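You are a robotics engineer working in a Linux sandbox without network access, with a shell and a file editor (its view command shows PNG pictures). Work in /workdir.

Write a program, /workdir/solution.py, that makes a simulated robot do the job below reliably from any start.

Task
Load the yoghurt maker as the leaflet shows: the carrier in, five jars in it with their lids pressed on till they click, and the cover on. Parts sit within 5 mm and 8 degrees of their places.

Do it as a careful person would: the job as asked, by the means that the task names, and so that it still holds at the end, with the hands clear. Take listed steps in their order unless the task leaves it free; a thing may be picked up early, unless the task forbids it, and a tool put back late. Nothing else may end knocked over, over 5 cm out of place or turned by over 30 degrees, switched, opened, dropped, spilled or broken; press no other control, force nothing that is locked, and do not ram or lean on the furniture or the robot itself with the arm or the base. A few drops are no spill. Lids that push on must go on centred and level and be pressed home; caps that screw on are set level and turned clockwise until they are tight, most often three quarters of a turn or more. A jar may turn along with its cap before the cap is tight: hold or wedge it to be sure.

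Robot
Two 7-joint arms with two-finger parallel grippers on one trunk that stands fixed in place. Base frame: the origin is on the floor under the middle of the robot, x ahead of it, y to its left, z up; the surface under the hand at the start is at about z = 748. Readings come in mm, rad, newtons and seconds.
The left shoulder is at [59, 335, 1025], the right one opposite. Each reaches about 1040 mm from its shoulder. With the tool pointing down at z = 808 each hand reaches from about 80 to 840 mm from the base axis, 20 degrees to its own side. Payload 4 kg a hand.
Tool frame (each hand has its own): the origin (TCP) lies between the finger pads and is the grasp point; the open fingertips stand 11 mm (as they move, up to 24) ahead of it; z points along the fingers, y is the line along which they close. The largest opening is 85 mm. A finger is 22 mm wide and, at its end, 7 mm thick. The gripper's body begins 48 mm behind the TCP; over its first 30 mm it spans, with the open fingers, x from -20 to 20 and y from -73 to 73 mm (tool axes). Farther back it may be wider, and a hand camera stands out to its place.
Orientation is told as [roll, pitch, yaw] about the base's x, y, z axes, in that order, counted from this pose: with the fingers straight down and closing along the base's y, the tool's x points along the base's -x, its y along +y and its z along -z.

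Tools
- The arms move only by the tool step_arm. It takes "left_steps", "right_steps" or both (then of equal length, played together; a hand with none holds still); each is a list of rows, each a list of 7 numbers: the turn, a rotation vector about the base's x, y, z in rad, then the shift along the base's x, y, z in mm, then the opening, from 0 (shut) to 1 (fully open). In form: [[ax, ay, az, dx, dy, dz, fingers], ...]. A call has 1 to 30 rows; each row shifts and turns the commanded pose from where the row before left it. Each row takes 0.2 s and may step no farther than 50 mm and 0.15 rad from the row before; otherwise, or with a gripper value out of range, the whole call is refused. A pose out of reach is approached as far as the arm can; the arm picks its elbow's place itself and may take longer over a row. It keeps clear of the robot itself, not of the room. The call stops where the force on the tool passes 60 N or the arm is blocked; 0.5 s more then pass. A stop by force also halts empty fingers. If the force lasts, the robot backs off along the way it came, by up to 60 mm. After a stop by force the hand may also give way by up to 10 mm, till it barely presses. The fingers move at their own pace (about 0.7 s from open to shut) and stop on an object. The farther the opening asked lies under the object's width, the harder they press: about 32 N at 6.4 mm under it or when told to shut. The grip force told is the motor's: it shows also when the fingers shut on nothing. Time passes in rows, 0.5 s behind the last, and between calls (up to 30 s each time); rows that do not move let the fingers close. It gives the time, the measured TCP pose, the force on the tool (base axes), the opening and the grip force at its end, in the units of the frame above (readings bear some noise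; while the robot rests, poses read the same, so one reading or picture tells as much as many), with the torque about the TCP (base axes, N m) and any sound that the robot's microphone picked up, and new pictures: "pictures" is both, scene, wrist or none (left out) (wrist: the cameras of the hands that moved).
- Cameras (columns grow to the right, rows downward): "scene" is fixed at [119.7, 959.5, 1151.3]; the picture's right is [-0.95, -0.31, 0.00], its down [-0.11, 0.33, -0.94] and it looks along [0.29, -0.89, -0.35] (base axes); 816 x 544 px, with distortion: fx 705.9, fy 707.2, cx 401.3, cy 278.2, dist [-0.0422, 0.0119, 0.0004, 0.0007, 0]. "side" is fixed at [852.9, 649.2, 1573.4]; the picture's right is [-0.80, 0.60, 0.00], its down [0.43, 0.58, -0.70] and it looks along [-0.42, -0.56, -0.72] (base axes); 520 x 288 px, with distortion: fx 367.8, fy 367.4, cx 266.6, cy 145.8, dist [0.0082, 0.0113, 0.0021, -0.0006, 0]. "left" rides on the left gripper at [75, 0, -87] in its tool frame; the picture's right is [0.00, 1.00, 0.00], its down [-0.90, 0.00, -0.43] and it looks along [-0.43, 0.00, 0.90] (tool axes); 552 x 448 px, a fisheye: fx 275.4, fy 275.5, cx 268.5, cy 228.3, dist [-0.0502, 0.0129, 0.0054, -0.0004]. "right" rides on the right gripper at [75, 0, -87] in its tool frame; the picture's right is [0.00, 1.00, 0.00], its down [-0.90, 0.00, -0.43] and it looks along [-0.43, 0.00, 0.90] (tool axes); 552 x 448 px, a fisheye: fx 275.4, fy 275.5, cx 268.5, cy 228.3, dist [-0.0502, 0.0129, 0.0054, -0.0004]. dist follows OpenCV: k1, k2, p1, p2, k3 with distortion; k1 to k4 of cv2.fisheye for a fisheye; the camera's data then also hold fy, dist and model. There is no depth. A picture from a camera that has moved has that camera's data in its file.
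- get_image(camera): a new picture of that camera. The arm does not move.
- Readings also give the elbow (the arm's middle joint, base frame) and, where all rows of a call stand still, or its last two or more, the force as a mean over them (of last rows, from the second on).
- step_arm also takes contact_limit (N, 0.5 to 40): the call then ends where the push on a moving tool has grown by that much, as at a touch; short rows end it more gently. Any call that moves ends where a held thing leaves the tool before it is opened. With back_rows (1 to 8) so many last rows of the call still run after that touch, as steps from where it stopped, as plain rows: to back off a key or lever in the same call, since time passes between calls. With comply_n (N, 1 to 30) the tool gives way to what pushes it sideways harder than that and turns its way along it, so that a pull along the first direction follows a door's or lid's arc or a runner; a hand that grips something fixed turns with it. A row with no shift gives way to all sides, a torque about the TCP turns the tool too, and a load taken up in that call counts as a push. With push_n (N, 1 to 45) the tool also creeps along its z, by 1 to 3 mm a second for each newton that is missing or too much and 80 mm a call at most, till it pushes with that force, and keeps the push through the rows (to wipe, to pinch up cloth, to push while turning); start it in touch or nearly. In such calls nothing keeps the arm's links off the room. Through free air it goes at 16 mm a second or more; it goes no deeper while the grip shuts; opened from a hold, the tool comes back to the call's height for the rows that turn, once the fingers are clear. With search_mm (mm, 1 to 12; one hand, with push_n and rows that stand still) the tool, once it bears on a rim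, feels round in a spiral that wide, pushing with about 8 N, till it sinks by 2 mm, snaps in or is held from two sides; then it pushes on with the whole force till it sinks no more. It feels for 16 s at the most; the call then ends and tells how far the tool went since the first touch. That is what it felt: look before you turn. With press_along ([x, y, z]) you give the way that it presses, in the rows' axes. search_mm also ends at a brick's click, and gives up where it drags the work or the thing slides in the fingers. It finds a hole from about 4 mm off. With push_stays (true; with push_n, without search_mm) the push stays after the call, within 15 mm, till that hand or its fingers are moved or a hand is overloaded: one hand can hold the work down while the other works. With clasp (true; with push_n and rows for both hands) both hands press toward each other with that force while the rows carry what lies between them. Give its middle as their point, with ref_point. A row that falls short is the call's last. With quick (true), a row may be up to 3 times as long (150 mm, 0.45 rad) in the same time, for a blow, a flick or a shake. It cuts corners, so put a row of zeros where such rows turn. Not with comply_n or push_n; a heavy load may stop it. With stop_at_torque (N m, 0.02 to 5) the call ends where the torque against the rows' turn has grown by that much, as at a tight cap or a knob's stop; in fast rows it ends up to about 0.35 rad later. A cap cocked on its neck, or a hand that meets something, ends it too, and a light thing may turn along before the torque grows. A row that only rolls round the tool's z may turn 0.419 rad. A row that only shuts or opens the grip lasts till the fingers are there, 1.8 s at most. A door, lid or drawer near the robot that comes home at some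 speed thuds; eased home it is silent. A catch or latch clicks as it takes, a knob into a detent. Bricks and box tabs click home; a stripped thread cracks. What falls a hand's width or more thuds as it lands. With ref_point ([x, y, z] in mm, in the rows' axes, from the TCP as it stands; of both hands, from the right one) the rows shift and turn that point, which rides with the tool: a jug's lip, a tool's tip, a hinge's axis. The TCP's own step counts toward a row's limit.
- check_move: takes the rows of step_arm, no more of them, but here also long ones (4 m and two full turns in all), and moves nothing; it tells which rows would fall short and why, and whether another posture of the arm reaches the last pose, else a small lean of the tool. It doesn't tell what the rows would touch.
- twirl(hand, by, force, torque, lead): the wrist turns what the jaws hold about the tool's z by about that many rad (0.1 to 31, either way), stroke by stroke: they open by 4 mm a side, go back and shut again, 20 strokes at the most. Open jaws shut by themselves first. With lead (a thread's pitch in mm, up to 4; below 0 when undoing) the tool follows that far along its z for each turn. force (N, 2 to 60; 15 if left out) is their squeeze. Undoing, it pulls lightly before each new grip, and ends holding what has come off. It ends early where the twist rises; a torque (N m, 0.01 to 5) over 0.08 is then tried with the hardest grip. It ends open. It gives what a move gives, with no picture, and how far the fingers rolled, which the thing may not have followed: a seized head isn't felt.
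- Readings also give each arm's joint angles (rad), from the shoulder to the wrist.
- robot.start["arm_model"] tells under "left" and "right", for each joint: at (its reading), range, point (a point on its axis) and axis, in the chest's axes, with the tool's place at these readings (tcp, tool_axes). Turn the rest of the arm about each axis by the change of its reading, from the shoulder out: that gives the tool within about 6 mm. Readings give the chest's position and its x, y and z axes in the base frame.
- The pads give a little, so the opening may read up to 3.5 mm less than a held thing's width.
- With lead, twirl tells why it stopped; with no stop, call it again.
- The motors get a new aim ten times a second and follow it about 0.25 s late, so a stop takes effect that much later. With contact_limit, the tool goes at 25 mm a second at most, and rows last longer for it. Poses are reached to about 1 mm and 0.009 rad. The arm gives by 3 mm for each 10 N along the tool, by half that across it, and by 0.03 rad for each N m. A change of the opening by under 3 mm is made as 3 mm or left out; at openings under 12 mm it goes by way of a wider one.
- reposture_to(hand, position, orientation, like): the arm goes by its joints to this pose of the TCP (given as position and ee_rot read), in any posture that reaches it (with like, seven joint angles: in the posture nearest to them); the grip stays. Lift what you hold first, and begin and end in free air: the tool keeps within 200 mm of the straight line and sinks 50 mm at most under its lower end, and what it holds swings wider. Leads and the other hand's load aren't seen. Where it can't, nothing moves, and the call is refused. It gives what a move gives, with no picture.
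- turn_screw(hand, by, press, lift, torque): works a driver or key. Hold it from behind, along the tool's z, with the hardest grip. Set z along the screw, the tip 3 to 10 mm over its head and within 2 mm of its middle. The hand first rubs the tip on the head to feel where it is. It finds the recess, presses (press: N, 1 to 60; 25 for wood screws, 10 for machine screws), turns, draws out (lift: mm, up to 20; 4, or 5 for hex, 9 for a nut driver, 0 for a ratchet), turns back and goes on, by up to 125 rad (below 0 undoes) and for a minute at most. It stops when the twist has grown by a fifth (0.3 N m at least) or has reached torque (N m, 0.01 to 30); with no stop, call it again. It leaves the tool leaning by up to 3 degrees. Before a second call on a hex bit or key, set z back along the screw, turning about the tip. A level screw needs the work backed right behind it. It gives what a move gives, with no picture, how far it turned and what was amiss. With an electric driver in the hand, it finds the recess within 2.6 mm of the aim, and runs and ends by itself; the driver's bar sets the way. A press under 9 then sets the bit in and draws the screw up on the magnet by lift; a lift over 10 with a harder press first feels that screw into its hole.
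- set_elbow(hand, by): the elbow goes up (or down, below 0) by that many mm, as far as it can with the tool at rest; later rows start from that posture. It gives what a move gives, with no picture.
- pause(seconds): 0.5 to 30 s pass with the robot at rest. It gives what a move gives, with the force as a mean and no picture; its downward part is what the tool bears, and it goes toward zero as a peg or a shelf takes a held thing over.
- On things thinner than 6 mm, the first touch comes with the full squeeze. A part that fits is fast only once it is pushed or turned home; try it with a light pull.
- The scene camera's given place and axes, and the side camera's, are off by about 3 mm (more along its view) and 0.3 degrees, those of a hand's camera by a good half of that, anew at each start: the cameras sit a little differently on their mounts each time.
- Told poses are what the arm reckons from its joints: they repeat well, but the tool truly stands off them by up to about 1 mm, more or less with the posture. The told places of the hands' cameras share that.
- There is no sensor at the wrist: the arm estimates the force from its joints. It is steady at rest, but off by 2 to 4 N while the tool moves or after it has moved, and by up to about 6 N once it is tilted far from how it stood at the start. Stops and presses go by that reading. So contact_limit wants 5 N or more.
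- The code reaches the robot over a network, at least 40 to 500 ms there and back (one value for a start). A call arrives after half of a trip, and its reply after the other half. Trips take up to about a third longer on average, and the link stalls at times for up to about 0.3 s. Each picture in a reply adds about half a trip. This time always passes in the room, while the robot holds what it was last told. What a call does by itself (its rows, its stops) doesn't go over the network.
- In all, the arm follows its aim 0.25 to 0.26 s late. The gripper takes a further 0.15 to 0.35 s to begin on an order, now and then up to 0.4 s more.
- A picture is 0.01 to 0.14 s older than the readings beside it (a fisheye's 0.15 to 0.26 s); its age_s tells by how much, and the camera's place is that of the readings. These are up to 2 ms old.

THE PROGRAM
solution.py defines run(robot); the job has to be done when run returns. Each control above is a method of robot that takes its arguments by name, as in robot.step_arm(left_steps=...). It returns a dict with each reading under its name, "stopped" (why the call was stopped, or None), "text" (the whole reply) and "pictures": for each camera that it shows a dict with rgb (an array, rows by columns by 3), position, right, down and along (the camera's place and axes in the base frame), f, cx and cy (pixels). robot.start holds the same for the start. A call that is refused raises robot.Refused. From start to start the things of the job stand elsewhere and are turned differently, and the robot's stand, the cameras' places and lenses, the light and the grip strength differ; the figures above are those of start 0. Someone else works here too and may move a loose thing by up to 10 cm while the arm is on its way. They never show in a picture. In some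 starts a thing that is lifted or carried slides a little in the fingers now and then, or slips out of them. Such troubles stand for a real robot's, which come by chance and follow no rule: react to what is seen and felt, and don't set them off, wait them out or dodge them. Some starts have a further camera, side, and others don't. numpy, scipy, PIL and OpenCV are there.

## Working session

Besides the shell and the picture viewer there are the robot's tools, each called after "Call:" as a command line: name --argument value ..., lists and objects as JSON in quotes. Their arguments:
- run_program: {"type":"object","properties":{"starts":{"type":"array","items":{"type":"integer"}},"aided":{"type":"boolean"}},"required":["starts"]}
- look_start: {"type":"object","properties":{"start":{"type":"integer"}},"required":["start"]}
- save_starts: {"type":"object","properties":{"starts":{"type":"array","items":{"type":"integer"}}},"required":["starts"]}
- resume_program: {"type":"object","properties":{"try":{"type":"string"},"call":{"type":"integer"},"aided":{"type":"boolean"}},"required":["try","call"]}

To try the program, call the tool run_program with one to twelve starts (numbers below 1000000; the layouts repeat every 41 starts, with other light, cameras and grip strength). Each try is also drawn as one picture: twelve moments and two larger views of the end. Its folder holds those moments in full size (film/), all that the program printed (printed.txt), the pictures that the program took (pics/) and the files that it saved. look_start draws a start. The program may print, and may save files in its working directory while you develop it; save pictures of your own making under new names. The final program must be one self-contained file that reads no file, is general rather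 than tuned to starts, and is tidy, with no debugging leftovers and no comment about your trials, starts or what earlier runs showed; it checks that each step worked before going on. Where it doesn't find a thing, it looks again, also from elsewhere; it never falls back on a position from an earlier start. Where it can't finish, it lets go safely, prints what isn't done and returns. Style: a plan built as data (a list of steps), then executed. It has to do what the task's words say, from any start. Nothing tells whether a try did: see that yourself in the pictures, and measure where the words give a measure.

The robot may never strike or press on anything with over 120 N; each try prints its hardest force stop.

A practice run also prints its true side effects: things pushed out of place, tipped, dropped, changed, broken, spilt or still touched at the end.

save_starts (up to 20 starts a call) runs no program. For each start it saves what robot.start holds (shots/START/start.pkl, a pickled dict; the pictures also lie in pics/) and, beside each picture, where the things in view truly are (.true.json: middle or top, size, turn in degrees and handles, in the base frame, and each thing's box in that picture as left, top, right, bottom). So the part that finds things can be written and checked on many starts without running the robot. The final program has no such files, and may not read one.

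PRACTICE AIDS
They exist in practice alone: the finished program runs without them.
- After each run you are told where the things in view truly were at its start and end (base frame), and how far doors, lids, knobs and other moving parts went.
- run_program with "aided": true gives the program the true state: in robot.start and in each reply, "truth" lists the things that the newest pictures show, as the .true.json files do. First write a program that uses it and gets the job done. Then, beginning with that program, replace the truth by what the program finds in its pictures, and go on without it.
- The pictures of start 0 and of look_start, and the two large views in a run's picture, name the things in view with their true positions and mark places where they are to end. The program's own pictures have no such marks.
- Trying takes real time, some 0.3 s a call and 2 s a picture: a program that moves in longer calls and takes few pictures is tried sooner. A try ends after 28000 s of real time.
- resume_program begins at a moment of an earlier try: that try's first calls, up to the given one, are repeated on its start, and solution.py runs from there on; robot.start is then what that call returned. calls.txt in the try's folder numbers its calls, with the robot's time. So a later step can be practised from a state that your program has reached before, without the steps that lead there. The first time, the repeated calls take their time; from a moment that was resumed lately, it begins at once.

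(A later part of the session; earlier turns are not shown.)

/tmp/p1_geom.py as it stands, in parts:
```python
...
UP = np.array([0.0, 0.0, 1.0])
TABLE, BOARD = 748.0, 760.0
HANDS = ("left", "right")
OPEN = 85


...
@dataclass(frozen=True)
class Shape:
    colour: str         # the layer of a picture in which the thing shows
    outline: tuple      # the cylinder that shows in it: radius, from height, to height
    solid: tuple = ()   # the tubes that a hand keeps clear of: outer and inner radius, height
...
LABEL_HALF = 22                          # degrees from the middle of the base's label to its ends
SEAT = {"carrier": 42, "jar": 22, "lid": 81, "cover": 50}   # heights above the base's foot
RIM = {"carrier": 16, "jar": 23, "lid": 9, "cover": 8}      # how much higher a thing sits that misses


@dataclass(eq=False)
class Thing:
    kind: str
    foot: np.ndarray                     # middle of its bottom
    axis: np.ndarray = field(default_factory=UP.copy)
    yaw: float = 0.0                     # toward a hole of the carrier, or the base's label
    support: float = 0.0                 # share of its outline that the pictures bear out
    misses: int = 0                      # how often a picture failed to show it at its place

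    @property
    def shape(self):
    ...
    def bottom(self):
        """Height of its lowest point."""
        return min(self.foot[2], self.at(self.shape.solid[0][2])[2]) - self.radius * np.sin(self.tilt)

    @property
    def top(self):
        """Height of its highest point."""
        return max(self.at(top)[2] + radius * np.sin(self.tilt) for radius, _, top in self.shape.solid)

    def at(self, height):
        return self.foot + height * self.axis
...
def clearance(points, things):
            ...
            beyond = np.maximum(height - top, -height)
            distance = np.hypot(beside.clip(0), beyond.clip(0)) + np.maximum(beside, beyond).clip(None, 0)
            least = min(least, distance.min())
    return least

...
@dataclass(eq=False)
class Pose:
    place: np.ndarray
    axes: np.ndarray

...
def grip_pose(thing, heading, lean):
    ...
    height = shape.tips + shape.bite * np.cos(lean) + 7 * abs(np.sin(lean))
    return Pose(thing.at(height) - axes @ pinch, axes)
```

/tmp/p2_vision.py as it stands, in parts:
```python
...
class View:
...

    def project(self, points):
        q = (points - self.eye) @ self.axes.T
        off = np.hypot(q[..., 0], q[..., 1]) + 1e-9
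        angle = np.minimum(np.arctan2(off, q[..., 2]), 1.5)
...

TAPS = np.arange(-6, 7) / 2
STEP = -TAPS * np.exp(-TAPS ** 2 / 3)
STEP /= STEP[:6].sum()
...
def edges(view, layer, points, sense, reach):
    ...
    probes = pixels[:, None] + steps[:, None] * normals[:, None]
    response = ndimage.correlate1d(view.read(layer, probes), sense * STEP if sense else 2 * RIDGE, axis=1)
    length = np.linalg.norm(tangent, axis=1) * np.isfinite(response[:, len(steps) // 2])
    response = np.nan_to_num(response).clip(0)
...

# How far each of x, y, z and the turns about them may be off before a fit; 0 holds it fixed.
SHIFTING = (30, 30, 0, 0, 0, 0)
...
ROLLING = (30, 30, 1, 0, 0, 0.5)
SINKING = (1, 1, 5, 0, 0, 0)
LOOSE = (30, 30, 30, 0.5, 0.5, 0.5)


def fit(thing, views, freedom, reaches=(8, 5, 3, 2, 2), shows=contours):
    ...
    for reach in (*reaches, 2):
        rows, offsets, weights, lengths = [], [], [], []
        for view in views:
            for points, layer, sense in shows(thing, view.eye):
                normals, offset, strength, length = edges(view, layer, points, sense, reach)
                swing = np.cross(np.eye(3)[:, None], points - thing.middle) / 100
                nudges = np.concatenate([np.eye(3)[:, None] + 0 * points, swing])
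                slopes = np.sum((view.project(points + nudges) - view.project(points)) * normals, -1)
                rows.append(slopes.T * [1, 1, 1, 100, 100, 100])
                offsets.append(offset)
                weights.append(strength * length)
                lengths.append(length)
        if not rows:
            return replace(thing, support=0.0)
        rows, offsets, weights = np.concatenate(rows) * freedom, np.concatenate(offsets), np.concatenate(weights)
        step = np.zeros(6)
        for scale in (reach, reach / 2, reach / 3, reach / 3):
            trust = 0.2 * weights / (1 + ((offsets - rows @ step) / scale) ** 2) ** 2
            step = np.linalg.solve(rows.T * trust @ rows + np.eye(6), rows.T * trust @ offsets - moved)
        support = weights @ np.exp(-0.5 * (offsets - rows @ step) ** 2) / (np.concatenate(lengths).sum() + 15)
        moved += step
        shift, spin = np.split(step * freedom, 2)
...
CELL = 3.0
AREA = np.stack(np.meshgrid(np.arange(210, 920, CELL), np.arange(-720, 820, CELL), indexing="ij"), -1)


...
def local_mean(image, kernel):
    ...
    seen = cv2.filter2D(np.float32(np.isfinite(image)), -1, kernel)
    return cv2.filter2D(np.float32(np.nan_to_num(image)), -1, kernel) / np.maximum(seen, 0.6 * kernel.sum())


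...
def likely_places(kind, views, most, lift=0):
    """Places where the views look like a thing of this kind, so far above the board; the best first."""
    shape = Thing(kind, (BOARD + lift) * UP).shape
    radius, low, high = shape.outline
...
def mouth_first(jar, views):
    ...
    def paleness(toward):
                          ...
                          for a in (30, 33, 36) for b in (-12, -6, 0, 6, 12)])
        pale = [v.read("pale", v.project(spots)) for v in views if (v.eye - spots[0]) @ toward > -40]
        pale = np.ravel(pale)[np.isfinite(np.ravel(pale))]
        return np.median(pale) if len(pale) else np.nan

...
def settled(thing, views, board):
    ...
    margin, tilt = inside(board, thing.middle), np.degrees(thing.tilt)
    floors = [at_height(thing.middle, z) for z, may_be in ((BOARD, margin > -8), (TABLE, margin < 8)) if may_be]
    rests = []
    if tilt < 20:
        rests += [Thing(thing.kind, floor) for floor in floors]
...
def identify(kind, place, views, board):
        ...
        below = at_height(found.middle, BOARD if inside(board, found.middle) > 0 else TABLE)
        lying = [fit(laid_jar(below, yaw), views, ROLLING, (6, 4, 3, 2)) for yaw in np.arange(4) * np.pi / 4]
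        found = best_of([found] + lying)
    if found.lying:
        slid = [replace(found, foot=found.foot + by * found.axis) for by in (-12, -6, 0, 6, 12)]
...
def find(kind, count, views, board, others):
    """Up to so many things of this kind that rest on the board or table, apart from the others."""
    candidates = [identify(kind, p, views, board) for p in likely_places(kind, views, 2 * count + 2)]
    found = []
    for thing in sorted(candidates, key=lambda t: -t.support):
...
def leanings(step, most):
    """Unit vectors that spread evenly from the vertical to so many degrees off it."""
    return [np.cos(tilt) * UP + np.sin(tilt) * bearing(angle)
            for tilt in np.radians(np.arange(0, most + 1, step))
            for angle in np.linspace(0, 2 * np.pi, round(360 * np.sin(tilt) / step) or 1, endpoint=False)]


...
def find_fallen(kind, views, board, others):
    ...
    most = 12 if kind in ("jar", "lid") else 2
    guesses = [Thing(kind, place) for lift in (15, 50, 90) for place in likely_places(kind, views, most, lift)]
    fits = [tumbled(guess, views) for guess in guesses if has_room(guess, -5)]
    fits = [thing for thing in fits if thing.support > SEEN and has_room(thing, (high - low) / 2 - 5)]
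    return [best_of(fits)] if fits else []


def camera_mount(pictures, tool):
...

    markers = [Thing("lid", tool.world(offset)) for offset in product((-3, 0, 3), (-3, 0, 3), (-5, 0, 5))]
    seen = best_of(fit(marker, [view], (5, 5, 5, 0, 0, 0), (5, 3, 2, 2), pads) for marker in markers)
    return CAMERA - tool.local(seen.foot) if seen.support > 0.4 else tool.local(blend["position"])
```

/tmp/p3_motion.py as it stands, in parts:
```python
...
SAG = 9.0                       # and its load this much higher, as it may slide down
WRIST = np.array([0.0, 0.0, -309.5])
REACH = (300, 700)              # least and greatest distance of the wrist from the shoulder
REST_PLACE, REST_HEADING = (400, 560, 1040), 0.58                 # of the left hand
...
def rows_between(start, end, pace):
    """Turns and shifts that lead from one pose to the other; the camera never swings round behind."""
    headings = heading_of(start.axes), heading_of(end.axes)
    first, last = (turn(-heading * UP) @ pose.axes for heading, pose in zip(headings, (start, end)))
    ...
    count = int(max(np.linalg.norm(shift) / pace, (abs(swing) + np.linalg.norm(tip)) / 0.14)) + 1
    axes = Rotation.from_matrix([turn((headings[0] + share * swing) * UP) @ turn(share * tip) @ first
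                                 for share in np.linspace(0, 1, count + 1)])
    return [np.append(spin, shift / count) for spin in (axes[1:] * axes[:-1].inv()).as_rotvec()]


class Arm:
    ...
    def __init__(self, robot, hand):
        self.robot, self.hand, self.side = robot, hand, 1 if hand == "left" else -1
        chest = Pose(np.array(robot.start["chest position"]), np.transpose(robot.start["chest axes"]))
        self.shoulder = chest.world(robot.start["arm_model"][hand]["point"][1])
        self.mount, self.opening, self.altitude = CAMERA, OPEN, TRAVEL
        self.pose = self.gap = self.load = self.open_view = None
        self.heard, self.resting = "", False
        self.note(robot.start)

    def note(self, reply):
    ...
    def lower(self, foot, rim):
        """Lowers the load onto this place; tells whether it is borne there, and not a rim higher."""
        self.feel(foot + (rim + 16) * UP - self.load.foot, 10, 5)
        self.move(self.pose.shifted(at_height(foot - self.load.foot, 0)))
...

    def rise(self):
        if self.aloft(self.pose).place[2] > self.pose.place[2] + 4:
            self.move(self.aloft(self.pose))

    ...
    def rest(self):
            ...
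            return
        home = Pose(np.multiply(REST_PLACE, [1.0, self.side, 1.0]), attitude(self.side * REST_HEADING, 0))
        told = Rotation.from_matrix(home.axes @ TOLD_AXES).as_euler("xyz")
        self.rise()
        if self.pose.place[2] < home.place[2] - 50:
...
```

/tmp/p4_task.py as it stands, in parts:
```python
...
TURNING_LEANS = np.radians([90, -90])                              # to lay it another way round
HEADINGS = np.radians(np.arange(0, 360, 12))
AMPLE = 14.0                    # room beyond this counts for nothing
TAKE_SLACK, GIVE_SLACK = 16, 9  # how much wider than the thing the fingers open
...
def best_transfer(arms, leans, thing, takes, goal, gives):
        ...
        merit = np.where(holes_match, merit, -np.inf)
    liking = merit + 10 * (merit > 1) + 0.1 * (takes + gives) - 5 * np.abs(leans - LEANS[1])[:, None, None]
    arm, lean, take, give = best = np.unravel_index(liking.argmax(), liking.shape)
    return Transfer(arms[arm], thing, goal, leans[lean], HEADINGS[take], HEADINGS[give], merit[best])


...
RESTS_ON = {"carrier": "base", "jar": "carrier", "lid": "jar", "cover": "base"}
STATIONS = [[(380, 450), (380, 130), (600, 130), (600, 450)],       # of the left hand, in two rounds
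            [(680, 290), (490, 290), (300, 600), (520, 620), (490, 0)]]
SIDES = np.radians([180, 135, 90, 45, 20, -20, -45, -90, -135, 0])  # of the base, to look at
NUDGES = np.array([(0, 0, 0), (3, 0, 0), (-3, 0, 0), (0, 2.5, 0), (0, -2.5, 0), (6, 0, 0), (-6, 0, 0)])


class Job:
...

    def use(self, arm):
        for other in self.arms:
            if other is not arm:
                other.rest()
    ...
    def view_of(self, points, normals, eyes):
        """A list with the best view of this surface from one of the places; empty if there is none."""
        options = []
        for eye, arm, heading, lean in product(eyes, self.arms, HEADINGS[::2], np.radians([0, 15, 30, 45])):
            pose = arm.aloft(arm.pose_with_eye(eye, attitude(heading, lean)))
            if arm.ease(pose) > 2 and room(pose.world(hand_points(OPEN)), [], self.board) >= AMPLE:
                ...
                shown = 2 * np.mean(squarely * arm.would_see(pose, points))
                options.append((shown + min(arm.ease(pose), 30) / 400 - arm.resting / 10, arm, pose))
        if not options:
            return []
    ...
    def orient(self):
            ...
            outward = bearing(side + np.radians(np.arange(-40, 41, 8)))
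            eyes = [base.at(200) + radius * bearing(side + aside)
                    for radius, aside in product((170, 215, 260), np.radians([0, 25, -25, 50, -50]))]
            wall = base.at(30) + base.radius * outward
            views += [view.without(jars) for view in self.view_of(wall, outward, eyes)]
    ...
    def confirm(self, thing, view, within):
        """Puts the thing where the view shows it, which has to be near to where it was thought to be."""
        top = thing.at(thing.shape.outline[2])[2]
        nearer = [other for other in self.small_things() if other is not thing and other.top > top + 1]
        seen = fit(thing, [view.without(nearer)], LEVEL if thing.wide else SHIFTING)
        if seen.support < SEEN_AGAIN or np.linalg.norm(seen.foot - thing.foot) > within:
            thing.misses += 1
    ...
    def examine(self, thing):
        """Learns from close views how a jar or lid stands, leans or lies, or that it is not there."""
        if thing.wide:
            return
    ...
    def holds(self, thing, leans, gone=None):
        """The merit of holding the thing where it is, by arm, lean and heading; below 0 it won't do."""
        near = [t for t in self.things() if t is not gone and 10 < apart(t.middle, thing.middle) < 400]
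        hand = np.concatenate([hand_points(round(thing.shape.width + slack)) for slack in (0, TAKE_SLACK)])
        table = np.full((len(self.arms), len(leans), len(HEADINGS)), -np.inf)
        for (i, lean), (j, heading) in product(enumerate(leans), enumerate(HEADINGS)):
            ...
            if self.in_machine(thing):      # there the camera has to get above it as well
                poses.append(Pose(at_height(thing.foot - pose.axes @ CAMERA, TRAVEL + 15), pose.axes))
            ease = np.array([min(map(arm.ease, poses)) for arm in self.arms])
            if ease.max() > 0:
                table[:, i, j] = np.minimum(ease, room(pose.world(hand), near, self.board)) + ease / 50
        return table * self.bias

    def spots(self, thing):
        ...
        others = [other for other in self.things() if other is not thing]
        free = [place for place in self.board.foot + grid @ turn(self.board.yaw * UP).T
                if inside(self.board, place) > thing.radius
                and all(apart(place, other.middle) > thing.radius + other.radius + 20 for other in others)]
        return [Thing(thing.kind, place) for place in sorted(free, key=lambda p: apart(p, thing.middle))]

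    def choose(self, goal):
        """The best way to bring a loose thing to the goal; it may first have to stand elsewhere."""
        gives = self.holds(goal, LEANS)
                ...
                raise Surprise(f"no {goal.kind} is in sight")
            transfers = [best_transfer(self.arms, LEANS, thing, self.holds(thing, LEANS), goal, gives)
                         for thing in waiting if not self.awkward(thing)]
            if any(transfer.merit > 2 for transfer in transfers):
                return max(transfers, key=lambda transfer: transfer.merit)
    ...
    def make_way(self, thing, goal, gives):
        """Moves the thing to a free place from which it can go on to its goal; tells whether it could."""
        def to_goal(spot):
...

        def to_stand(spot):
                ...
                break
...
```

```bash
cd /workdir && cat > /tmp/ed.py <<'E'
def sub(f, pairs):
    s=open(f).read()
    for a,b in pairs:
        assert s.count(a)==1,(f,s.count(a),a)
        s=s.replace(a,b)
    open(f,'w').write(s)

sub('dev/p1_geom.py',[
('''SEAT = {"carrier": 42, "jar": 22, "lid": 81, "cover": 50}   # heights above the base's foot
RIM = {"carrier": 16, "jar": 23, "lid": 9, "cover": 8}      # how much higher a thing sits that misses
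''','''SEAT = {"carrier": 42, "jar": 22, "lid": 81, "cover": 50}   # heights above the base's foot
RIM = {"carrier": 16, "jar": 23, "lid": 9, "cover": 8}      # how much higher it sits if it misses
'''),
('''TABLE, BOARD = 748.0, 760.0
HANDS = ("left", "right")
OPEN = 85
''','''TABLE, BOARD = 748.0, 760.0     # heights of the table's top, and of the board that lies on it
HANDS = ("left", "right")
OPEN = 85                       # the fingers' widest gap
'''),
('''class Shape:
    colour''','''class Shape:
    """How a kind of thing looks, and how it is held."""
    colour'''),
('''class Thing:
    kind: str
''','''class Thing:
    """A thing as it is thought to stand."""
    kind: str
'''),
('''        return min(self.foot[2], self.at(self.shape.solid[0][2])[2]) - self.radius * np.sin(self.tilt)
''','''        radius, _, top = self.shape.solid[0]
        return min(self.foot[2], self.at(top)[2]) - radius * np.sin(self.tilt)
'''),
('''        return max(self.at(top)[2] + radius * np.sin(self.tilt) for radius, _, top in self.shape.solid)
''','''        return max(self.at(top)[2] + radius * np.sin(self.tilt)
                   for radius, _, top in self.shape.solid)
'''),
('''            distance = np.hypot(beside.clip(0), beyond.clip(0)) + np.maximum(beside, beyond).clip(None, 0)
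            least = min(least, distance.min())
''','''            outside = np.hypot(beside.clip(0), beyond.clip(0))
            within = np.maximum(beside, beyond).clip(None, 0)
            least = min(least, np.min(outside + within))
'''),
('''class Pose:
    place''','''class Pose:
    """A frame: its origin, and its axes as columns."""
    place'''),
('''    return Pose(thing.at(height) - axes @ pinch, axes)
''','''    return Pose(thing.at(height) - axes @ pinch, axes)


'''),
])

sub('dev/p2_vision.py',[
('''pictures


class View:''','''pictures

class View:'''),
('''    def project(self, points):
''','''    def project(self, points):
        """The pixels at which the fisheye shows these points."""
'''),
('''TAPS = np.arange(-6, 7) / 2
''','''TAPS = np.arange(-6, 7) / 2      # of the filters that answer to a step and to a thin line
'''),
('''    response = ndimage.correlate1d(view.read(layer, probes), sense * STEP if sense else 2 * RIDGE, axis=1)
''','''    kernel = sense * STEP if sense else 2 * RIDGE
    response = ndimage.correlate1d(view.read(layer, probes), kernel, axis=1)
'''),
('''        rows, offsets, weights, lengths = [], [], [], []
        for view in views:
            for points, layer, sense in shows(thing, view.eye):
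                normals, offset, strength, length = edges(view, layer, points, sense, reach)
                swing = np.cross(np.eye(3)[:, None], points - thing.middle) / 100
                nudges = np.concatenate([np.eye(3)[:, None] + 0 * points, swing])
                slopes = np.sum((view.project(points + nudges) - view.project(points)) * normals, -1)
                rows.append(slopes.T * [1, 1, 1, 100, 100, 100])
                offsets.append(offset)
                weights.append(strength * length)
                lengths.append(length)
        if not rows:
            return replace(thing, support=0.0)
        rows, offsets, weights = np.concatenate(rows) * freedom, np.concatenate(offsets), np.concatenate(weights)
        step = np.zeros(6)
        for scale in (reach, reach / 2, reach / 3, reach / 3):
            trust = 0.2 * weights / (1 + ((offsets - rows @ step) / scale) ** 2) ** 2
            step = np.linalg.solve(rows.T * trust @ rows + np.eye(6), rows.T * trust @ offsets - moved)
        support = weights @ np.exp(-0.5 * (offsets - rows @ step) ** 2) / (np.concatenate(lengths).sum() + 15)
''','''        found = [misfit(thing, view, contour, reach)
                 for view in views for contour in shows(thing, view.eye)]
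        if not found:
            return replace(thing, support=0.0)
        slopes, offsets, strengths, lengths = map(np.concatenate, zip(*found))
        rows, weights, step = slopes * freedom, strengths * lengths, np.zeros(6)
        for scale in (reach, reach / 2, reach / 3, reach / 3):
            trusted = rows.T * (0.2 * weights / (1 + ((offsets - rows @ step) / scale) ** 2) ** 2)
            step = np.linalg.solve(trusted @ rows + np.eye(6), trusted @ offsets - moved)
        support = weights @ np.exp(-0.5 * (offsets - rows @ step) ** 2) / (lengths.sum() + 15)
'''),
('''# How far each of x, y, z and''','''def misfit(thing, view, contour, reach):
    """What edges() finds, with how each point's pixel follows shifts and turns of the thing."""
    points, layer, sense = contour
    normals, offsets, strengths, lengths = edges(view, layer, points, sense, reach)
    swings = np.cross(np.eye(3)[:, None], points - thing.middle) / 100
    nudges = np.concatenate([np.broadcast_to(np.eye(3)[:, None], swings.shape), swings])
    slopes = np.sum((view.project(points + nudges) - view.project(points)) * normals, -1)
    return slopes.T * [1, 1, 1, 100, 100, 100], offsets, strengths, lengths


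# How far each of x, y, z and'''),
('''AREA = np.stack(np.meshgrid(np.arange(210, 920, CELL), np.arange(-720, 820, CELL), indexing="ij"), -1)
''','''AREA = np.dstack(np.mgrid[210:920:CELL, -720:820:CELL])     # the part of the table that is searched
'''),
('''    return cv2.filter2D(np.float32(np.nan_to_num(image)), -1, kernel) / np.maximum(seen, 0.6 * kernel.sum())
''','''    total = cv2.filter2D(np.float32(np.nan_to_num(image)), -1, kernel)
    return total / np.maximum(seen, 0.6 * kernel.sum())
'''),
('''    """Places where the views look like a thing of this kind, so far above the board; the best first."""
''','''    """Places that look like a thing of this kind, so far above the board; the best first."""
'''),
('''        pale = [v.read("pale", v.project(spots)) for v in views if (v.eye - spots[0]) @ toward > -40]
        pale = np.ravel(pale)[np.isfinite(np.ravel(pale))]
''','''        pale = np.ravel([view.read("pale", view.project(spots))
                         for view in views if (view.eye - spots[0]) @ toward > -40])
        pale = pale[np.isfinite(pale)]
'''),
('''    floors = [at_height(thing.middle, z) for z, may_be in ((BOARD, margin > -8), (TABLE, margin < 8)) if may_be]
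''','''    floors = [at_height(thing.middle, z)
              for z, possible in ((BOARD, margin > -8), (TABLE, margin < 8)) if possible]
'''),
('''        lying = [fit(laid_jar(below, yaw), views, ROLLING, (6, 4, 3, 2)) for yaw in np.arange(4) * np.pi / 4]
''','''        lying = [fit(laid_jar(below, yaw), views, ROLLING, (6, 4, 3, 2))
                 for yaw in np.radians([0, 45, 90, 135])]
'''),
('''    candidates = [identify(kind, p, views, board) for p in likely_places(kind, views, 2 * count + 2)]
''','''    candidates = [identify(kind, place, views, board)
                  for place in likely_places(kind, views, 2 * count + 2)]
'''),
('''    return [np.cos(tilt) * UP + np.sin(tilt) * bearing(angle)
            for tilt in np.radians(np.arange(0, most + 1, step))
            for angle in np.linspace(0, 2 * np.pi, round(360 * np.sin(tilt) / step) or 1, endpoint=False)]
''','''    rings = [circle(np.cos(tilt) * UP, UP, np.sin(tilt), round(360 * np.sin(tilt) / step) or 1)
             for tilt in np.radians(np.arange(0, most + 1, step))]
    return np.concatenate(rings)
'''),
('''    guesses = [Thing(kind, place) for lift in (15, 50, 90) for place in likely_places(kind, views, most, lift)]
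''','''    guesses = [Thing(kind, place)
               for lift in (15, 50, 90) for place in likely_places(kind, views, most, lift)]
'''),
('''    fits = [thing for thing in fits if thing.support > SEEN and has_room(thing, (high - low) / 2 - 5)]
''','''    fits = [thing for thing in fits
            if thing.support > SEEN and has_room(thing, (high - low) / 2 - 5)]
'''),
('''    markers = [Thing("lid", tool.world(offset)) for offset in product((-3, 0, 3), (-3, 0, 3), (-5, 0, 5))]
    seen = best_of(fit(marker, [view], (5, 5, 5, 0, 0, 0), (5, 3, 2, 2), pads) for marker in markers)
''','''    offsets = product((-3, 0, 3), (-3, 0, 3), (-5, 0, 5))
    markers = [Thing("lid", tool.world(offset)) for offset in offsets]  # only their feet count
    seen = best_of(fit(marker, [view], FLOATING, (5, 3, 2, 2), pads) for marker in markers)
'''),
('''SINKING = (1, 1, 5, 0, 0, 0)
''','''SINKING = (1, 1, 5, 0, 0, 0)
FLOATING = (5, 5, 5, 0, 0, 0)
'''),
])

sub('dev/p3_motion.py',[
('''    """Turns and shifts that lead from one pose to the other; the camera never swings round behind."""
''','''    """Turns and shifts from one pose to the other; the camera never swings round behind."""
'''),
('''    axes = Rotation.from_matrix([turn((headings[0] + share * swing) * UP) @ turn(share * tip) @ first
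                                 for share in np.linspace(0, 1, count + 1)])
''','''    axes = Rotation.from_matrix([
        turn((headings[0] + share * swing) * UP) @ turn(share * tip) @ first
        for share in np.linspace(0, 1, count + 1)])
'''),
('''        chest = Pose(np.array(robot.start["chest position"]), np.transpose(robot.start["chest axes"]))
        self.shoulder = chest.world(robot.start["arm_model"][hand]["point"][1])
''','''        start = robot.start
        chest = Pose(np.array(start["chest position"]), np.transpose(start["chest axes"]))
        self.shoulder = chest.world(start["arm_model"][hand]["point"][1])
'''),
('''        self.note(robot.start)
''','''        self.note(start)
'''),
('''        """Lowers the load onto this place; tells whether it is borne there, and not a rim higher."""
''','''        """Lowers the load onto this place; tells whether it is borne there, not a rim higher."""
'''),
('''        home = Pose(np.multiply(REST_PLACE, [1.0, self.side, 1.0]), attitude(self.side * REST_HEADING, 0))
''','''        home = Pose(np.multiply(REST_PLACE, [1.0, self.side, 1.0]),
                    attitude(self.side * REST_HEADING, 0))
'''),
('''WRIST = np.array([0.0, 0.0, -309.5])
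''','''WRIST = np.array([0.0, 0.0, -309.5])    # in the tool's frame
'''),
('''    def rise(self):
''','''    def rise(self):
        """Goes straight up, where the hand or its load is too low to travel."""
'''),
])

sub('dev/p4_task.py',[
('''    liking = merit + 10 * (merit > 1) + 0.1 * (takes + gives) - 5 * np.abs(leans - LEANS[1])[:, None, None]
    arm, lean, take, give = best = np.unravel_index(liking.argmax(), liking.shape)
    return Transfer(arms[arm], thing, goal, leans[lean], HEADINGS[take], HEADINGS[give], merit[best])
''','''    odd_lean = np.abs(leans - LEANS[1])[:, None, None]
    liking = merit + 10 * (merit > 1) + 0.1 * (takes + gives) - 5 * odd_lean
    arm, lean, take, give = best = np.unravel_index(liking.argmax(), liking.shape)
    return Transfer(arms[arm], thing, goal, leans[lean], *HEADINGS[[take, give]], merit[best])
'''),
('''STATIONS = [[(380, 450), (380, 130), (600, 130), (600, 450)],       # of the left hand, in two rounds
            [(680, 290), (490, 290), (300, 600), (520, 620), (490, 0)]]
SIDES = np.radians([180, 135, 90, 45, 20, -20, -45, -90, -135, 0])  # of the base, to look at
NUDGES = np.array([(0, 0, 0), (3, 0, 0), (-3, 0, 0), (0, 2.5, 0), (0, -2.5, 0), (6, 0, 0), (-6, 0, 0)])
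''','''# Where the left hand looks from, in a first round and a second; the right one mirrors it.
STATIONS = [[(380, 450), (380, 130), (600, 130), (600, 450)],
            [(680, 290), (490, 290), (300, 600), (520, 620), (490, 0)]]
SIDES = np.radians([180, 135, 90, 45, 20, -20, -45, -90, -135, 0])  # of the base, to look at
# How far off its aim, along the hand's heading and across it, a thing is tried in its place.
NUDGES = np.array([(0, 0, 0), (3, 0, 0), (-3, 0, 0), (0, 2.5, 0), (0, -2.5, 0),
                   (6, 0, 0), (-6, 0, 0)])
'''),
('''    def use(self, arm):
''','''    def use(self, arm):
        """Gives this arm the table to itself."""
'''),
('''        """A list with the best view of this surface from one of the places; empty if there is none."""
        options = []
        for eye, arm, heading, lean in product(eyes, self.arms, HEADINGS[::2], np.radians([0, 15, 30, 45])):
''','''        """A list with the best view of this surface from one of the places, if there is any."""
        options = []
        for eye, arm, heading, lean in product(eyes, self.arms, HEADINGS[::2], LOOKING_LEANS):
'''),
('''HEADINGS = np.radians(np.arange(0, 360, 12))
''','''LOOKING_LEANS = np.radians([0, 15, 30, 45])
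HEADINGS = np.radians(np.arange(0, 360, 12))
'''),
('''                options.append((shown + min(arm.ease(pose), 30) / 400 - arm.resting / 10, arm, pose))
''','''                handy = min(arm.ease(pose), 30) / 400 - arm.resting / 10
                options.append((shown + handy, arm, pose))
'''),
('''            eyes = [base.at(200) + radius * bearing(side + aside)
                    for radius, aside in product((170, 215, 260), np.radians([0, 25, -25, 50, -50]))]
''','''            eyes = [base.at(200) + radius * bearing(side + aside)
                    for radius in (170, 215, 260) for aside in np.radians([0, 25, -25, 50, -50])]
'''),
('''        """Puts the thing where the view shows it, which has to be near to where it was thought to be."""
''','''        """Puts the thing where the view shows it, which has to be near where it was expected."""
'''),
('''        nearer = [other for other in self.small_things() if other is not thing and other.top > top + 1]
''','''        nearer = [other for other in self.small_things()
                  if other is not thing and other.top > top + 1]
'''),
('''        """Learns from close views how a jar or lid stands, leans or lies, or that it is not there."""
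''','''        """Learns from close views how a jar or lid stands, leans or lies, or that it is gone."""
'''),
('''        """The merit of holding the thing where it is, by arm, lean and heading; below 0 it won't do."""
        near = [t for t in self.things() if t is not gone and 10 < apart(t.middle, thing.middle) < 400]
        hand = np.concatenate([hand_points(round(thing.shape.width + slack)) for slack in (0, TAKE_SLACK)])
''','''        """The merit of holding the thing where it is, by arm, lean and heading; good above 0."""
        near = [other for other in self.things()
                if other is not gone and 10 < apart(other.middle, thing.middle) < 400]
        hand = np.concatenate([hand_points(round(thing.shape.width + slack))
                               for slack in (0, TAKE_SLACK)])
'''),
('''                poses.append(Pose(at_height(thing.foot - pose.axes @ CAMERA, TRAVEL + 15), pose.axes))
''','''                above = at_height(thing.foot - pose.axes @ CAMERA, TRAVEL + 15)
                poses.append(Pose(above, pose.axes))
'''),
('''                table[:, i, j] = np.minimum(ease, room(pose.world(hand), near, self.board)) + ease / 50
''','''                free = room(pose.world(hand), near, self.board)
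                table[:, i, j] = np.minimum(ease, free) + ease / 50
'''),
('''        free = [place for place in self.board.foot + grid @ turn(self.board.yaw * UP).T
                if inside(self.board, place) > thing.radius
                and all(apart(place, other.middle) > thing.radius + other.radius + 20 for other in others)]
        return [Thing(thing.kind, place) for place in sorted(free, key=lambda p: apart(p, thing.middle))]
''','''        free = [Thing(thing.kind, place)
                for place in self.board.foot + grid @ turn(self.board.yaw * UP).T
                if inside(self.board, place) > thing.radius
                and all(apart(place, o.middle) > thing.radius + o.radius + 20 for o in others)]
        return sorted(free, key=lambda spot: apart(spot.foot, thing.middle))
'''),
('''            transfers = [best_transfer(self.arms, LEANS, thing, self.holds(thing, LEANS), goal, gives)
                         for thing in waiting if not self.awkward(thing)]
''','''            transfers = [self.direct(thing, goal, gives)
                         for thing in waiting if not self.awkward(thing)]
'''),
('''    def choose(self, goal):
''','''    def direct(self, thing, goal, gives, gone=None):
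        """The best transfer of an upright thing straight to the goal, given the holds there."""
        return best_transfer(self.arms, LEANS, thing, self.holds(thing, LEANS, gone), goal, gives)

    def choose(self, goal):
'''),
('''        """Moves the thing to a free place from which it can go on to its goal; tells whether it could."""
''','''        """Moves the thing to a free place from which it can go on; tells whether it could."""
'''),
('''            return best_transfer(self.arms, LEANS, spot, self.holds(spot, LEANS, thing), goal, gives).merit
''','''            return self.direct(spot, goal, gives, thing).merit
'''),
('''        spots = self.spots(thing)
        ways = [] if thing.lying else [(LEVELLING_LEANS if thing.tilt > 0.1 else LEANS, spots, to_goal)]
        if thing.kind == "jar" and thing.tilt > radians(25):
            laid = [laid_jar(spot.foot, 0.0) for spot in spots if inside(self.board, spot.foot) > 70]
''','''        spots, ways = self.spots(thing), []
        if not thing.lying:
            ways += [(LEVELLING_LEANS if thing.tilt > 0.1 else LEANS, spots, to_goal)]
        if thing.kind == "jar" and thing.tilt > radians(25):
            laid = [laid_jar(spot.foot, 0.0)
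                    for spot in spots if inside(self.board, spot.foot) > 70]
'''),
('''        """Moves the thing to one of the spots with a good merit for going on; tells whether it could."""
''','''        """Moves the thing to a spot with a good merit for going on; tells whether it could."""
'''),
('''            transfer = best_transfer(self.arms, leans, thing, takes, spot, self.holds(spot, leans, thing))
            options.append((min(transfer.merit, onward(spot)), transfer))
            if options[-1][0] > min(takes.max(), 9) - len(options) / 4 and options[-1][0] > 0.5:
                break
''','''            gives = self.holds(spot, leans, thing)
            transfer = best_transfer(self.arms, leans, thing, takes, spot, gives)
            merit = min(transfer.merit, onward(spot))
            options.append((merit, transfer))
            if merit > max(min(takes.max(), 9) - len(options) / 4, 0.5):
                break
'''),
('''            self.let_go(arm, replace(spot, foot=at_height(arm.load.foot, spot.foot[2]), yaw=arm.load.yaw))
''','''            foot = at_height(arm.load.foot, spot.foot[2])
            self.let_go(arm, replace(spot, foot=foot, yaw=arm.load.yaw))
'''),
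('''            self.bias = np.random.default_rng(failures).uniform(0.5, 1, (len(self.arms), 1, len(HEADINGS)))
''','''            by_arm_and_heading = (len(self.arms), 1, len(HEADINGS))
            self.bias = np.random.default_rng(failures).uniform(0.5, 1, by_arm_and_heading)
'''),
])
E
python3 /tmp/ed.py && sh dev/build.sh && awk 'length>100{print FILENAME":"FNR":"length": "$0}' solution.py; sed -n '/^def grip_pose/,/^class View/p' solution.py; ls dev; head -30 dev/t14.py; head -20 dev/mc.py
```

```text
1350 solution.py
def grip_pose(thing, heading, lean):
    """The pose in which a hand holds the thing; heading and lean count from the thing's own."""
    shape = thing.shape
    axes = upright_to(thing.axis) @ attitude(thing.yaw + heading, lean)
    pinch = [-4 if lean >= 0 else 4, 0, fingertip(shape.width) - shape.bite]
    height = shape.tips + shape.bite * np.cos(lean) + 7 * abs(np.sin(lean))
    return Pose(thing.at(height) - axes @ pinch, axes)


# ---------------------------------------------------------------- pictures

class View:
bak1
bak2
bak3
build.sh
cam.py
data.py
dbg.py
e1.py
e2.py
e3.py
e4.py
elb.py
ends.py
ev.py
inj.sh
inject.py
mc.py
mc.txt
mc2.py
mont.py
mounts.pkl
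p.sh
p1_geom.py
p2_vision.py
p3_motion.py
p4_task.py
prof.py
rec.py
show.py
slips.py
sum.py
t1.py
t10.py
t11.py
t12.py
t13.py
t14.py
t15.py
t16.py
t17.py
t18.py
t19.py
t2.py
t20.py
t21.py
t22.py
t23.py
t24.py
t25.py
t26.py
t27.py
t3.py
t4.py
t5.py
t6.py
t7.py
t8.py
t9.py
xlib.py
# first survey of each run against the truth
from show import *
import glob
from multiprocessing import Pool
def one(run):
  E=entries(run); S=[]
  for e in E:
    if 'scan' in e['note']: S.append(e)
    elif S: break
  S=S[:8]; ms={h:camera_mount([dict(x['pic'],rgb=rgb(x)) for x in S if x['cam']==h],toolof([x for x in S if x['cam']==h][-1]['state'],h)) for h in HANDS}
  V=[mkview(e,ms[e['cam']]) for e in S]; T=truths(S); b=find_board(V); others=[]; out=[]
  for k,n in (('base',1),*COUNT.items()):
    F=find(k,n,V,b,others); others+=F
    if len(F)<n: out.append((run[5:],k,'MISSING',n-len(F)))
    for f in F:
      t=min([t for t in T if kind_of(t)==k],key=lambda t:np.linalg.norm(centre(f)-t['centre'])); d=centre(f)-t['centre']
      out.append((run[5:],k,round(inside(b,f.middle)),round(np.degrees(f.tilt)),t['tilt'],round(f.support,2),*d.round(1)))
  return out
if __name__=='__main__':
  R=sum(Pool(2).map(one,sorted(glob.glob(sys.argv[1]))),[])
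  for k in SHAPES:
    s=[r[5] for r in R if r[1]==k and len(r)>4]
    if s: print(k,len(s),np.percentile(s,[0,10,50]).round(2))
  for r in R:
    if len(r)==4 or r[5]<.52 or abs(r[3]-r[4])>5 or max(map(abs,r[6:]))>4: print(*r)
# planner alone, on made-up layouts
from ev import *
from multiprocessing import Pool
class R: start=pickle.load(open('shots/0/start.pkl','rb'))
class Fake(Job):
    def rest(s): pass
    def examine(s,t): t.yaw=azimuth(t.axis) if t.tilt>.01 else 0.
    def take(s,tr): s.loose.remove(tr.thing); s.merits.append(tr.merit); s.moves.append((tr.thing.kind,round(np.degrees(tr.lean))))
    def set_down(s,arm,pose,spot): s.loose.append(replace(spot))
def layout(rng):
    b=Thing('board',np.array([rng.uniform(480,655),rng.uniform(-25,150),760.]),yaw=rng.uniform(-.035,.035))
    W=lambda x,y: b.foot+turn(b.yaw*UP)@[x,y,0]
    T=[Thing('base',W(50,0),yaw=np.pi+b.yaw),Thing('carrier',W(55,-255),yaw=rng.uniform(0,7)),Thing('cover',W(50,265))]
    T+=[Thing('jar',W(-122,372-83*i)) for i in range(5)]+[Thing('lid',W(-122,-42-83*i)) for i in range(5)]
    for t in [T[i] for i in rng.permutation(13)]*2:
        if rng.random()<(.15 if t.kind=='base' else .6):
            for _ in range(20):
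                p=t.foot+rng.uniform(0,100 if t.kind=='base' else 130)*bearing(rng.uniform(0,7)); l=(p-b.foot)@turn(b.yaw*UP)
                if all(apart(p,o.foot)>t.radius+o.radius+10 for o in T if o is not t) and -183<l[0]<(90 if t.wide else 170) and abs(l[1])<(390 if t.wide else 540): t.foot=p; break
    for t in T:
```

```bash
cd /workdir && head -12 dev/ev.py dev/show.py | cut -c1-200; cat dev/bak3/p[1-4]_*.py > /tmp/old_sol.py; cat > /tmp/cmp.py <<'E'
import sys,glob,pickle,importlib.util
sys.path.insert(0,'/workdir/dev')
import numpy as np
import show
def load(n,p):
    sp=importlib.util.spec_from_file_location(n,p); m=importlib.util.module_from_spec(sp); sys.modules[n]=m; sp.loader.exec_module(m); return m
A=load('A','/tmp/old_sol.py'); B=load('B','/workdir/solution.py')
print('AREA',np.abs(A.AREA-B.AREA).max(),'lean',np.abs(np.array(A.leanings(30,90))-B.leanings(30,90)).max(),np.abs(np.array(A.leanings(12,36))-B.leanings(12,36)).max())
for run in sorted(glob.glob('runs/017_*'))[:4]:
    E=show.entries(run); S=[e for e in E if 'scan' in e['note']][:8]
    res=[]
    for M in (A,B):
        def tool(e):
            t=show.toolof(e['state'],e['cam']); return M.Pose(t.place,t.axes)
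        ms={h:M.camera_mount([dict(x['pic'],rgb=show.rgb(x)) for x in S if x['cam']==h],tool([x for x in S if x['cam']==h][-1])) for h in M.HANDS}
        V=[M.View(dict(e['pic'],rgb=show.rgb(e)),tool(e),85,ms[e['cam']]) for e in S]
        class R: start=pickle.load(open('shots/0/start.pkl','rb'))
        j=M.Job(R); ok=j.take_stock(V); j.order=np.arange(5)
        out=[*ms['left'],*ms['right'],ok]+[x for t in j.things() for x in (*t.foot,*t.axis,t.yaw,t.support)]
        tr=j.choose(j.goal('carrier',0)); out+=[tr.lean,tr.take,tr.give,tr.merit]
        jar=[t for t in j.loose if t.kind=='jar'][0]
        out+=[x for s in j.spots(jar) for x in s.foot]; t=M.tumbled(jar,V); out+=[*t.foot,*t.axis]
        res.append(np.array(out,float))
    print(run,len(res[0]),np.abs(res[0]-res[1]).max())
E
python3 /tmp/cmp.py; tail -12 dev/mc.py | cut -c1-200
```

```text
==> dev/ev.py <==
import sys,pickle,numpy as np,cv2,os,time,warnings; sys.path.insert(0,'/workdir/dev'); os.chdir('/workdir')
import types
M=types.ModuleType('sol'); sys.modules['sol']=M
src=''.join(open(f'dev/{p}').read() for p in ('p1_geom.py','p2_vision.py','p3_motion.py','p4_task.py') if os.path.exists(f'dev/{p}'))
exec(compile(src,'sol','exec'),M.__dict__)
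globals().update({k:v for k,v in M.__dict__.items() if not k.startswith('__')})
from mont import mont
from data import entries,rgb
def toolof(st,h): return Pose(np.array(st[h+'_position']),Rotation.from_euler('xyz',st[h+'_ee_rot']).as_matrix()@np.diag([-1.,1,-1]))
def mkview(e,mount=CAMERA):
    im=rgb(e); v=View(dict(e['pic'],rgb=im),toolof(e['state'],e['cam']),e['state'][e['cam']+'_finger_gap'],mount); v.im=im; v.e=e; return v
def kind_of(t):

==> dev/show.py <==
from ev import *
def view_of(e): return mkview(e,e['mount'] if e['mount'] is not None else CAMERA)
def things_of(e): return [Thing(**d) for d in e['things']]+([Thing(**e['load'])] if e['load'] else [])
if __name__=='__main__':
    run=sys.argv[1]; E=entries(run if '/' in run else 'runs/'+run); ims=[]; names=[]
    for i in map(int,sys.argv[2:]):
        e=E[i]; v=view_of(e); z=2 if len(sys.argv)<7 else 1
        im=draw(v,[t for t in things_of(e) if apart(t.middle,v.eye)<200] if not os.environ.get('PLAIN') else [],z=z)
        if not os.environ.get('PLAIN'):
            c,_=cv2.findContours(cv2.resize(v.clear,None,fx=z,fy=z),cv2.RETR_LIST,cv2.CHAIN_APPROX_NONE); cv2.drawContours(im,c,-1,(255,0,0),1)
        ims.append(im); names.append(f"{i} {e['note'][-40:]}")
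    mont(ims,names,2 if len(ims)<5 else 3,'v/s.png',0.75 if z==2 and len(ims)>1 else 1)
AREA 0.0 lean 7.771561172376096e-16 4.996003610813204e-16
runs/017_start115 130 2.6147972675971687e-12
runs/017_start80 136 0.0
runs/017_start82 139 0.0
runs/017_start83 127 0.0
def one(seed):
    b,T=layout(np.random.default_rng(seed)); j=Fake(R); j.board=b; j.parts['base',0]=T[0]; j.loose=T[1:]; j.merits=[]; j.moves=[]
    j.order=np.argsort([-h[0] for h in j.base.holes()]); t0=time.time()
    for name,act,a in PLAN[1:-1]:
        try: tr=j.choose(j.goal(*a))
        except Surprise as e:
            return f"{seed} FAIL {name} board {b.foot[:2].round()} base {j.base.foot[:2].round()} left {[(*t.middle[:2].round().astype(int).tolist(),round(np.degrees(t.tilt)),round(np.degrees(azimuth(
        j.take(tr); j.parts[a]=tr.goal
    return f"{seed} ok {min(j.merits):.1f} {len(j.moves)} {time.time()-t0:.0f}s {[m for m in j.moves if not 5<m[1]<40]}"
if __name__=='__main__':
    with open('dev/mc.txt','w') as f:
        for r in Pool(2).imap(one,range(int(sys.argv[1]),int(sys.argv[2])) if len(sys.argv)==3 else map(int,sys.argv[2:])): print(r,file=f,flush=True)
```

```bash
cd /workdir && timeout 550 python3 dev/mc.py 0 40; grep -c " ok " dev/mc.txt; grep -v " ok " dev/mc.txt | head; grep -n "truth\|open(\|pickle\|dev" solution.py | head; md5sum solution.py
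```

```text
9
0 FAIL lid 5 pressed on board [591.  22.] base [641.  21.] left [(460, -334, 0, 0, 50)]
2 FAIL jar 4 in board [526.  27.] base [576.  28.] left [(358, 49, 0, 0, 3), (403, 145, 0, 0, 50)]
3 FAIL lid 5 pressed on board [495.  16.] base [545.  17.] left [(463, -344, 0, 0, 60)]
4 FAIL jar 5 in board [645.  64.] base [695.  66.] left [(517, 300, 0, 0, 50)]
5 FAIL lid 5 pressed on board [621. 116.] base [671. 116.] left [(501, 116, 0, 0, 50)]
6 FAIL jar 5 in board [574.  35.] base [624.  35.] left [(457, 396, 0, 0, 50)]
7 FAIL jar 4 in board [589. 132.] base [676. 141.] left [(422, 142, 0, 0, 3), (462, 490, 0, 0, 50)]
8 FAIL jar 5 in board [537. 148.] base [587. 147.] left [(459, 269, 0, 0, 90)]
9 FAIL jar 4 in board [632.  25.] base [682.  26.] left [(485, 477, 13, 90, -33), (510, 384, 0, 0, 50)]
12 FAIL jar 5 in board [524. 141.] base [574. 140.] left [(407, 263, 0, 0, 50)]
09119c41f5477abe65f9643ed9ebb5d5  solution.py
```

```bash
cd /workdir && sed -i 's/s.loose.append(replace(spot))$/s.loose.append(replace(spot)); return True/' dev/mc.py && timeout 570 python3 dev/mc.py 0 40; grep -c " ok " dev/mc.txt; wc -l dev/mc.txt; grep -v " ok " dev/mc.txt | head; md5sum solution.py
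```

```text
40
40 dev/mc.txt
09119c41f5477abe65f9643ed9ebb5d5  solution.py
```

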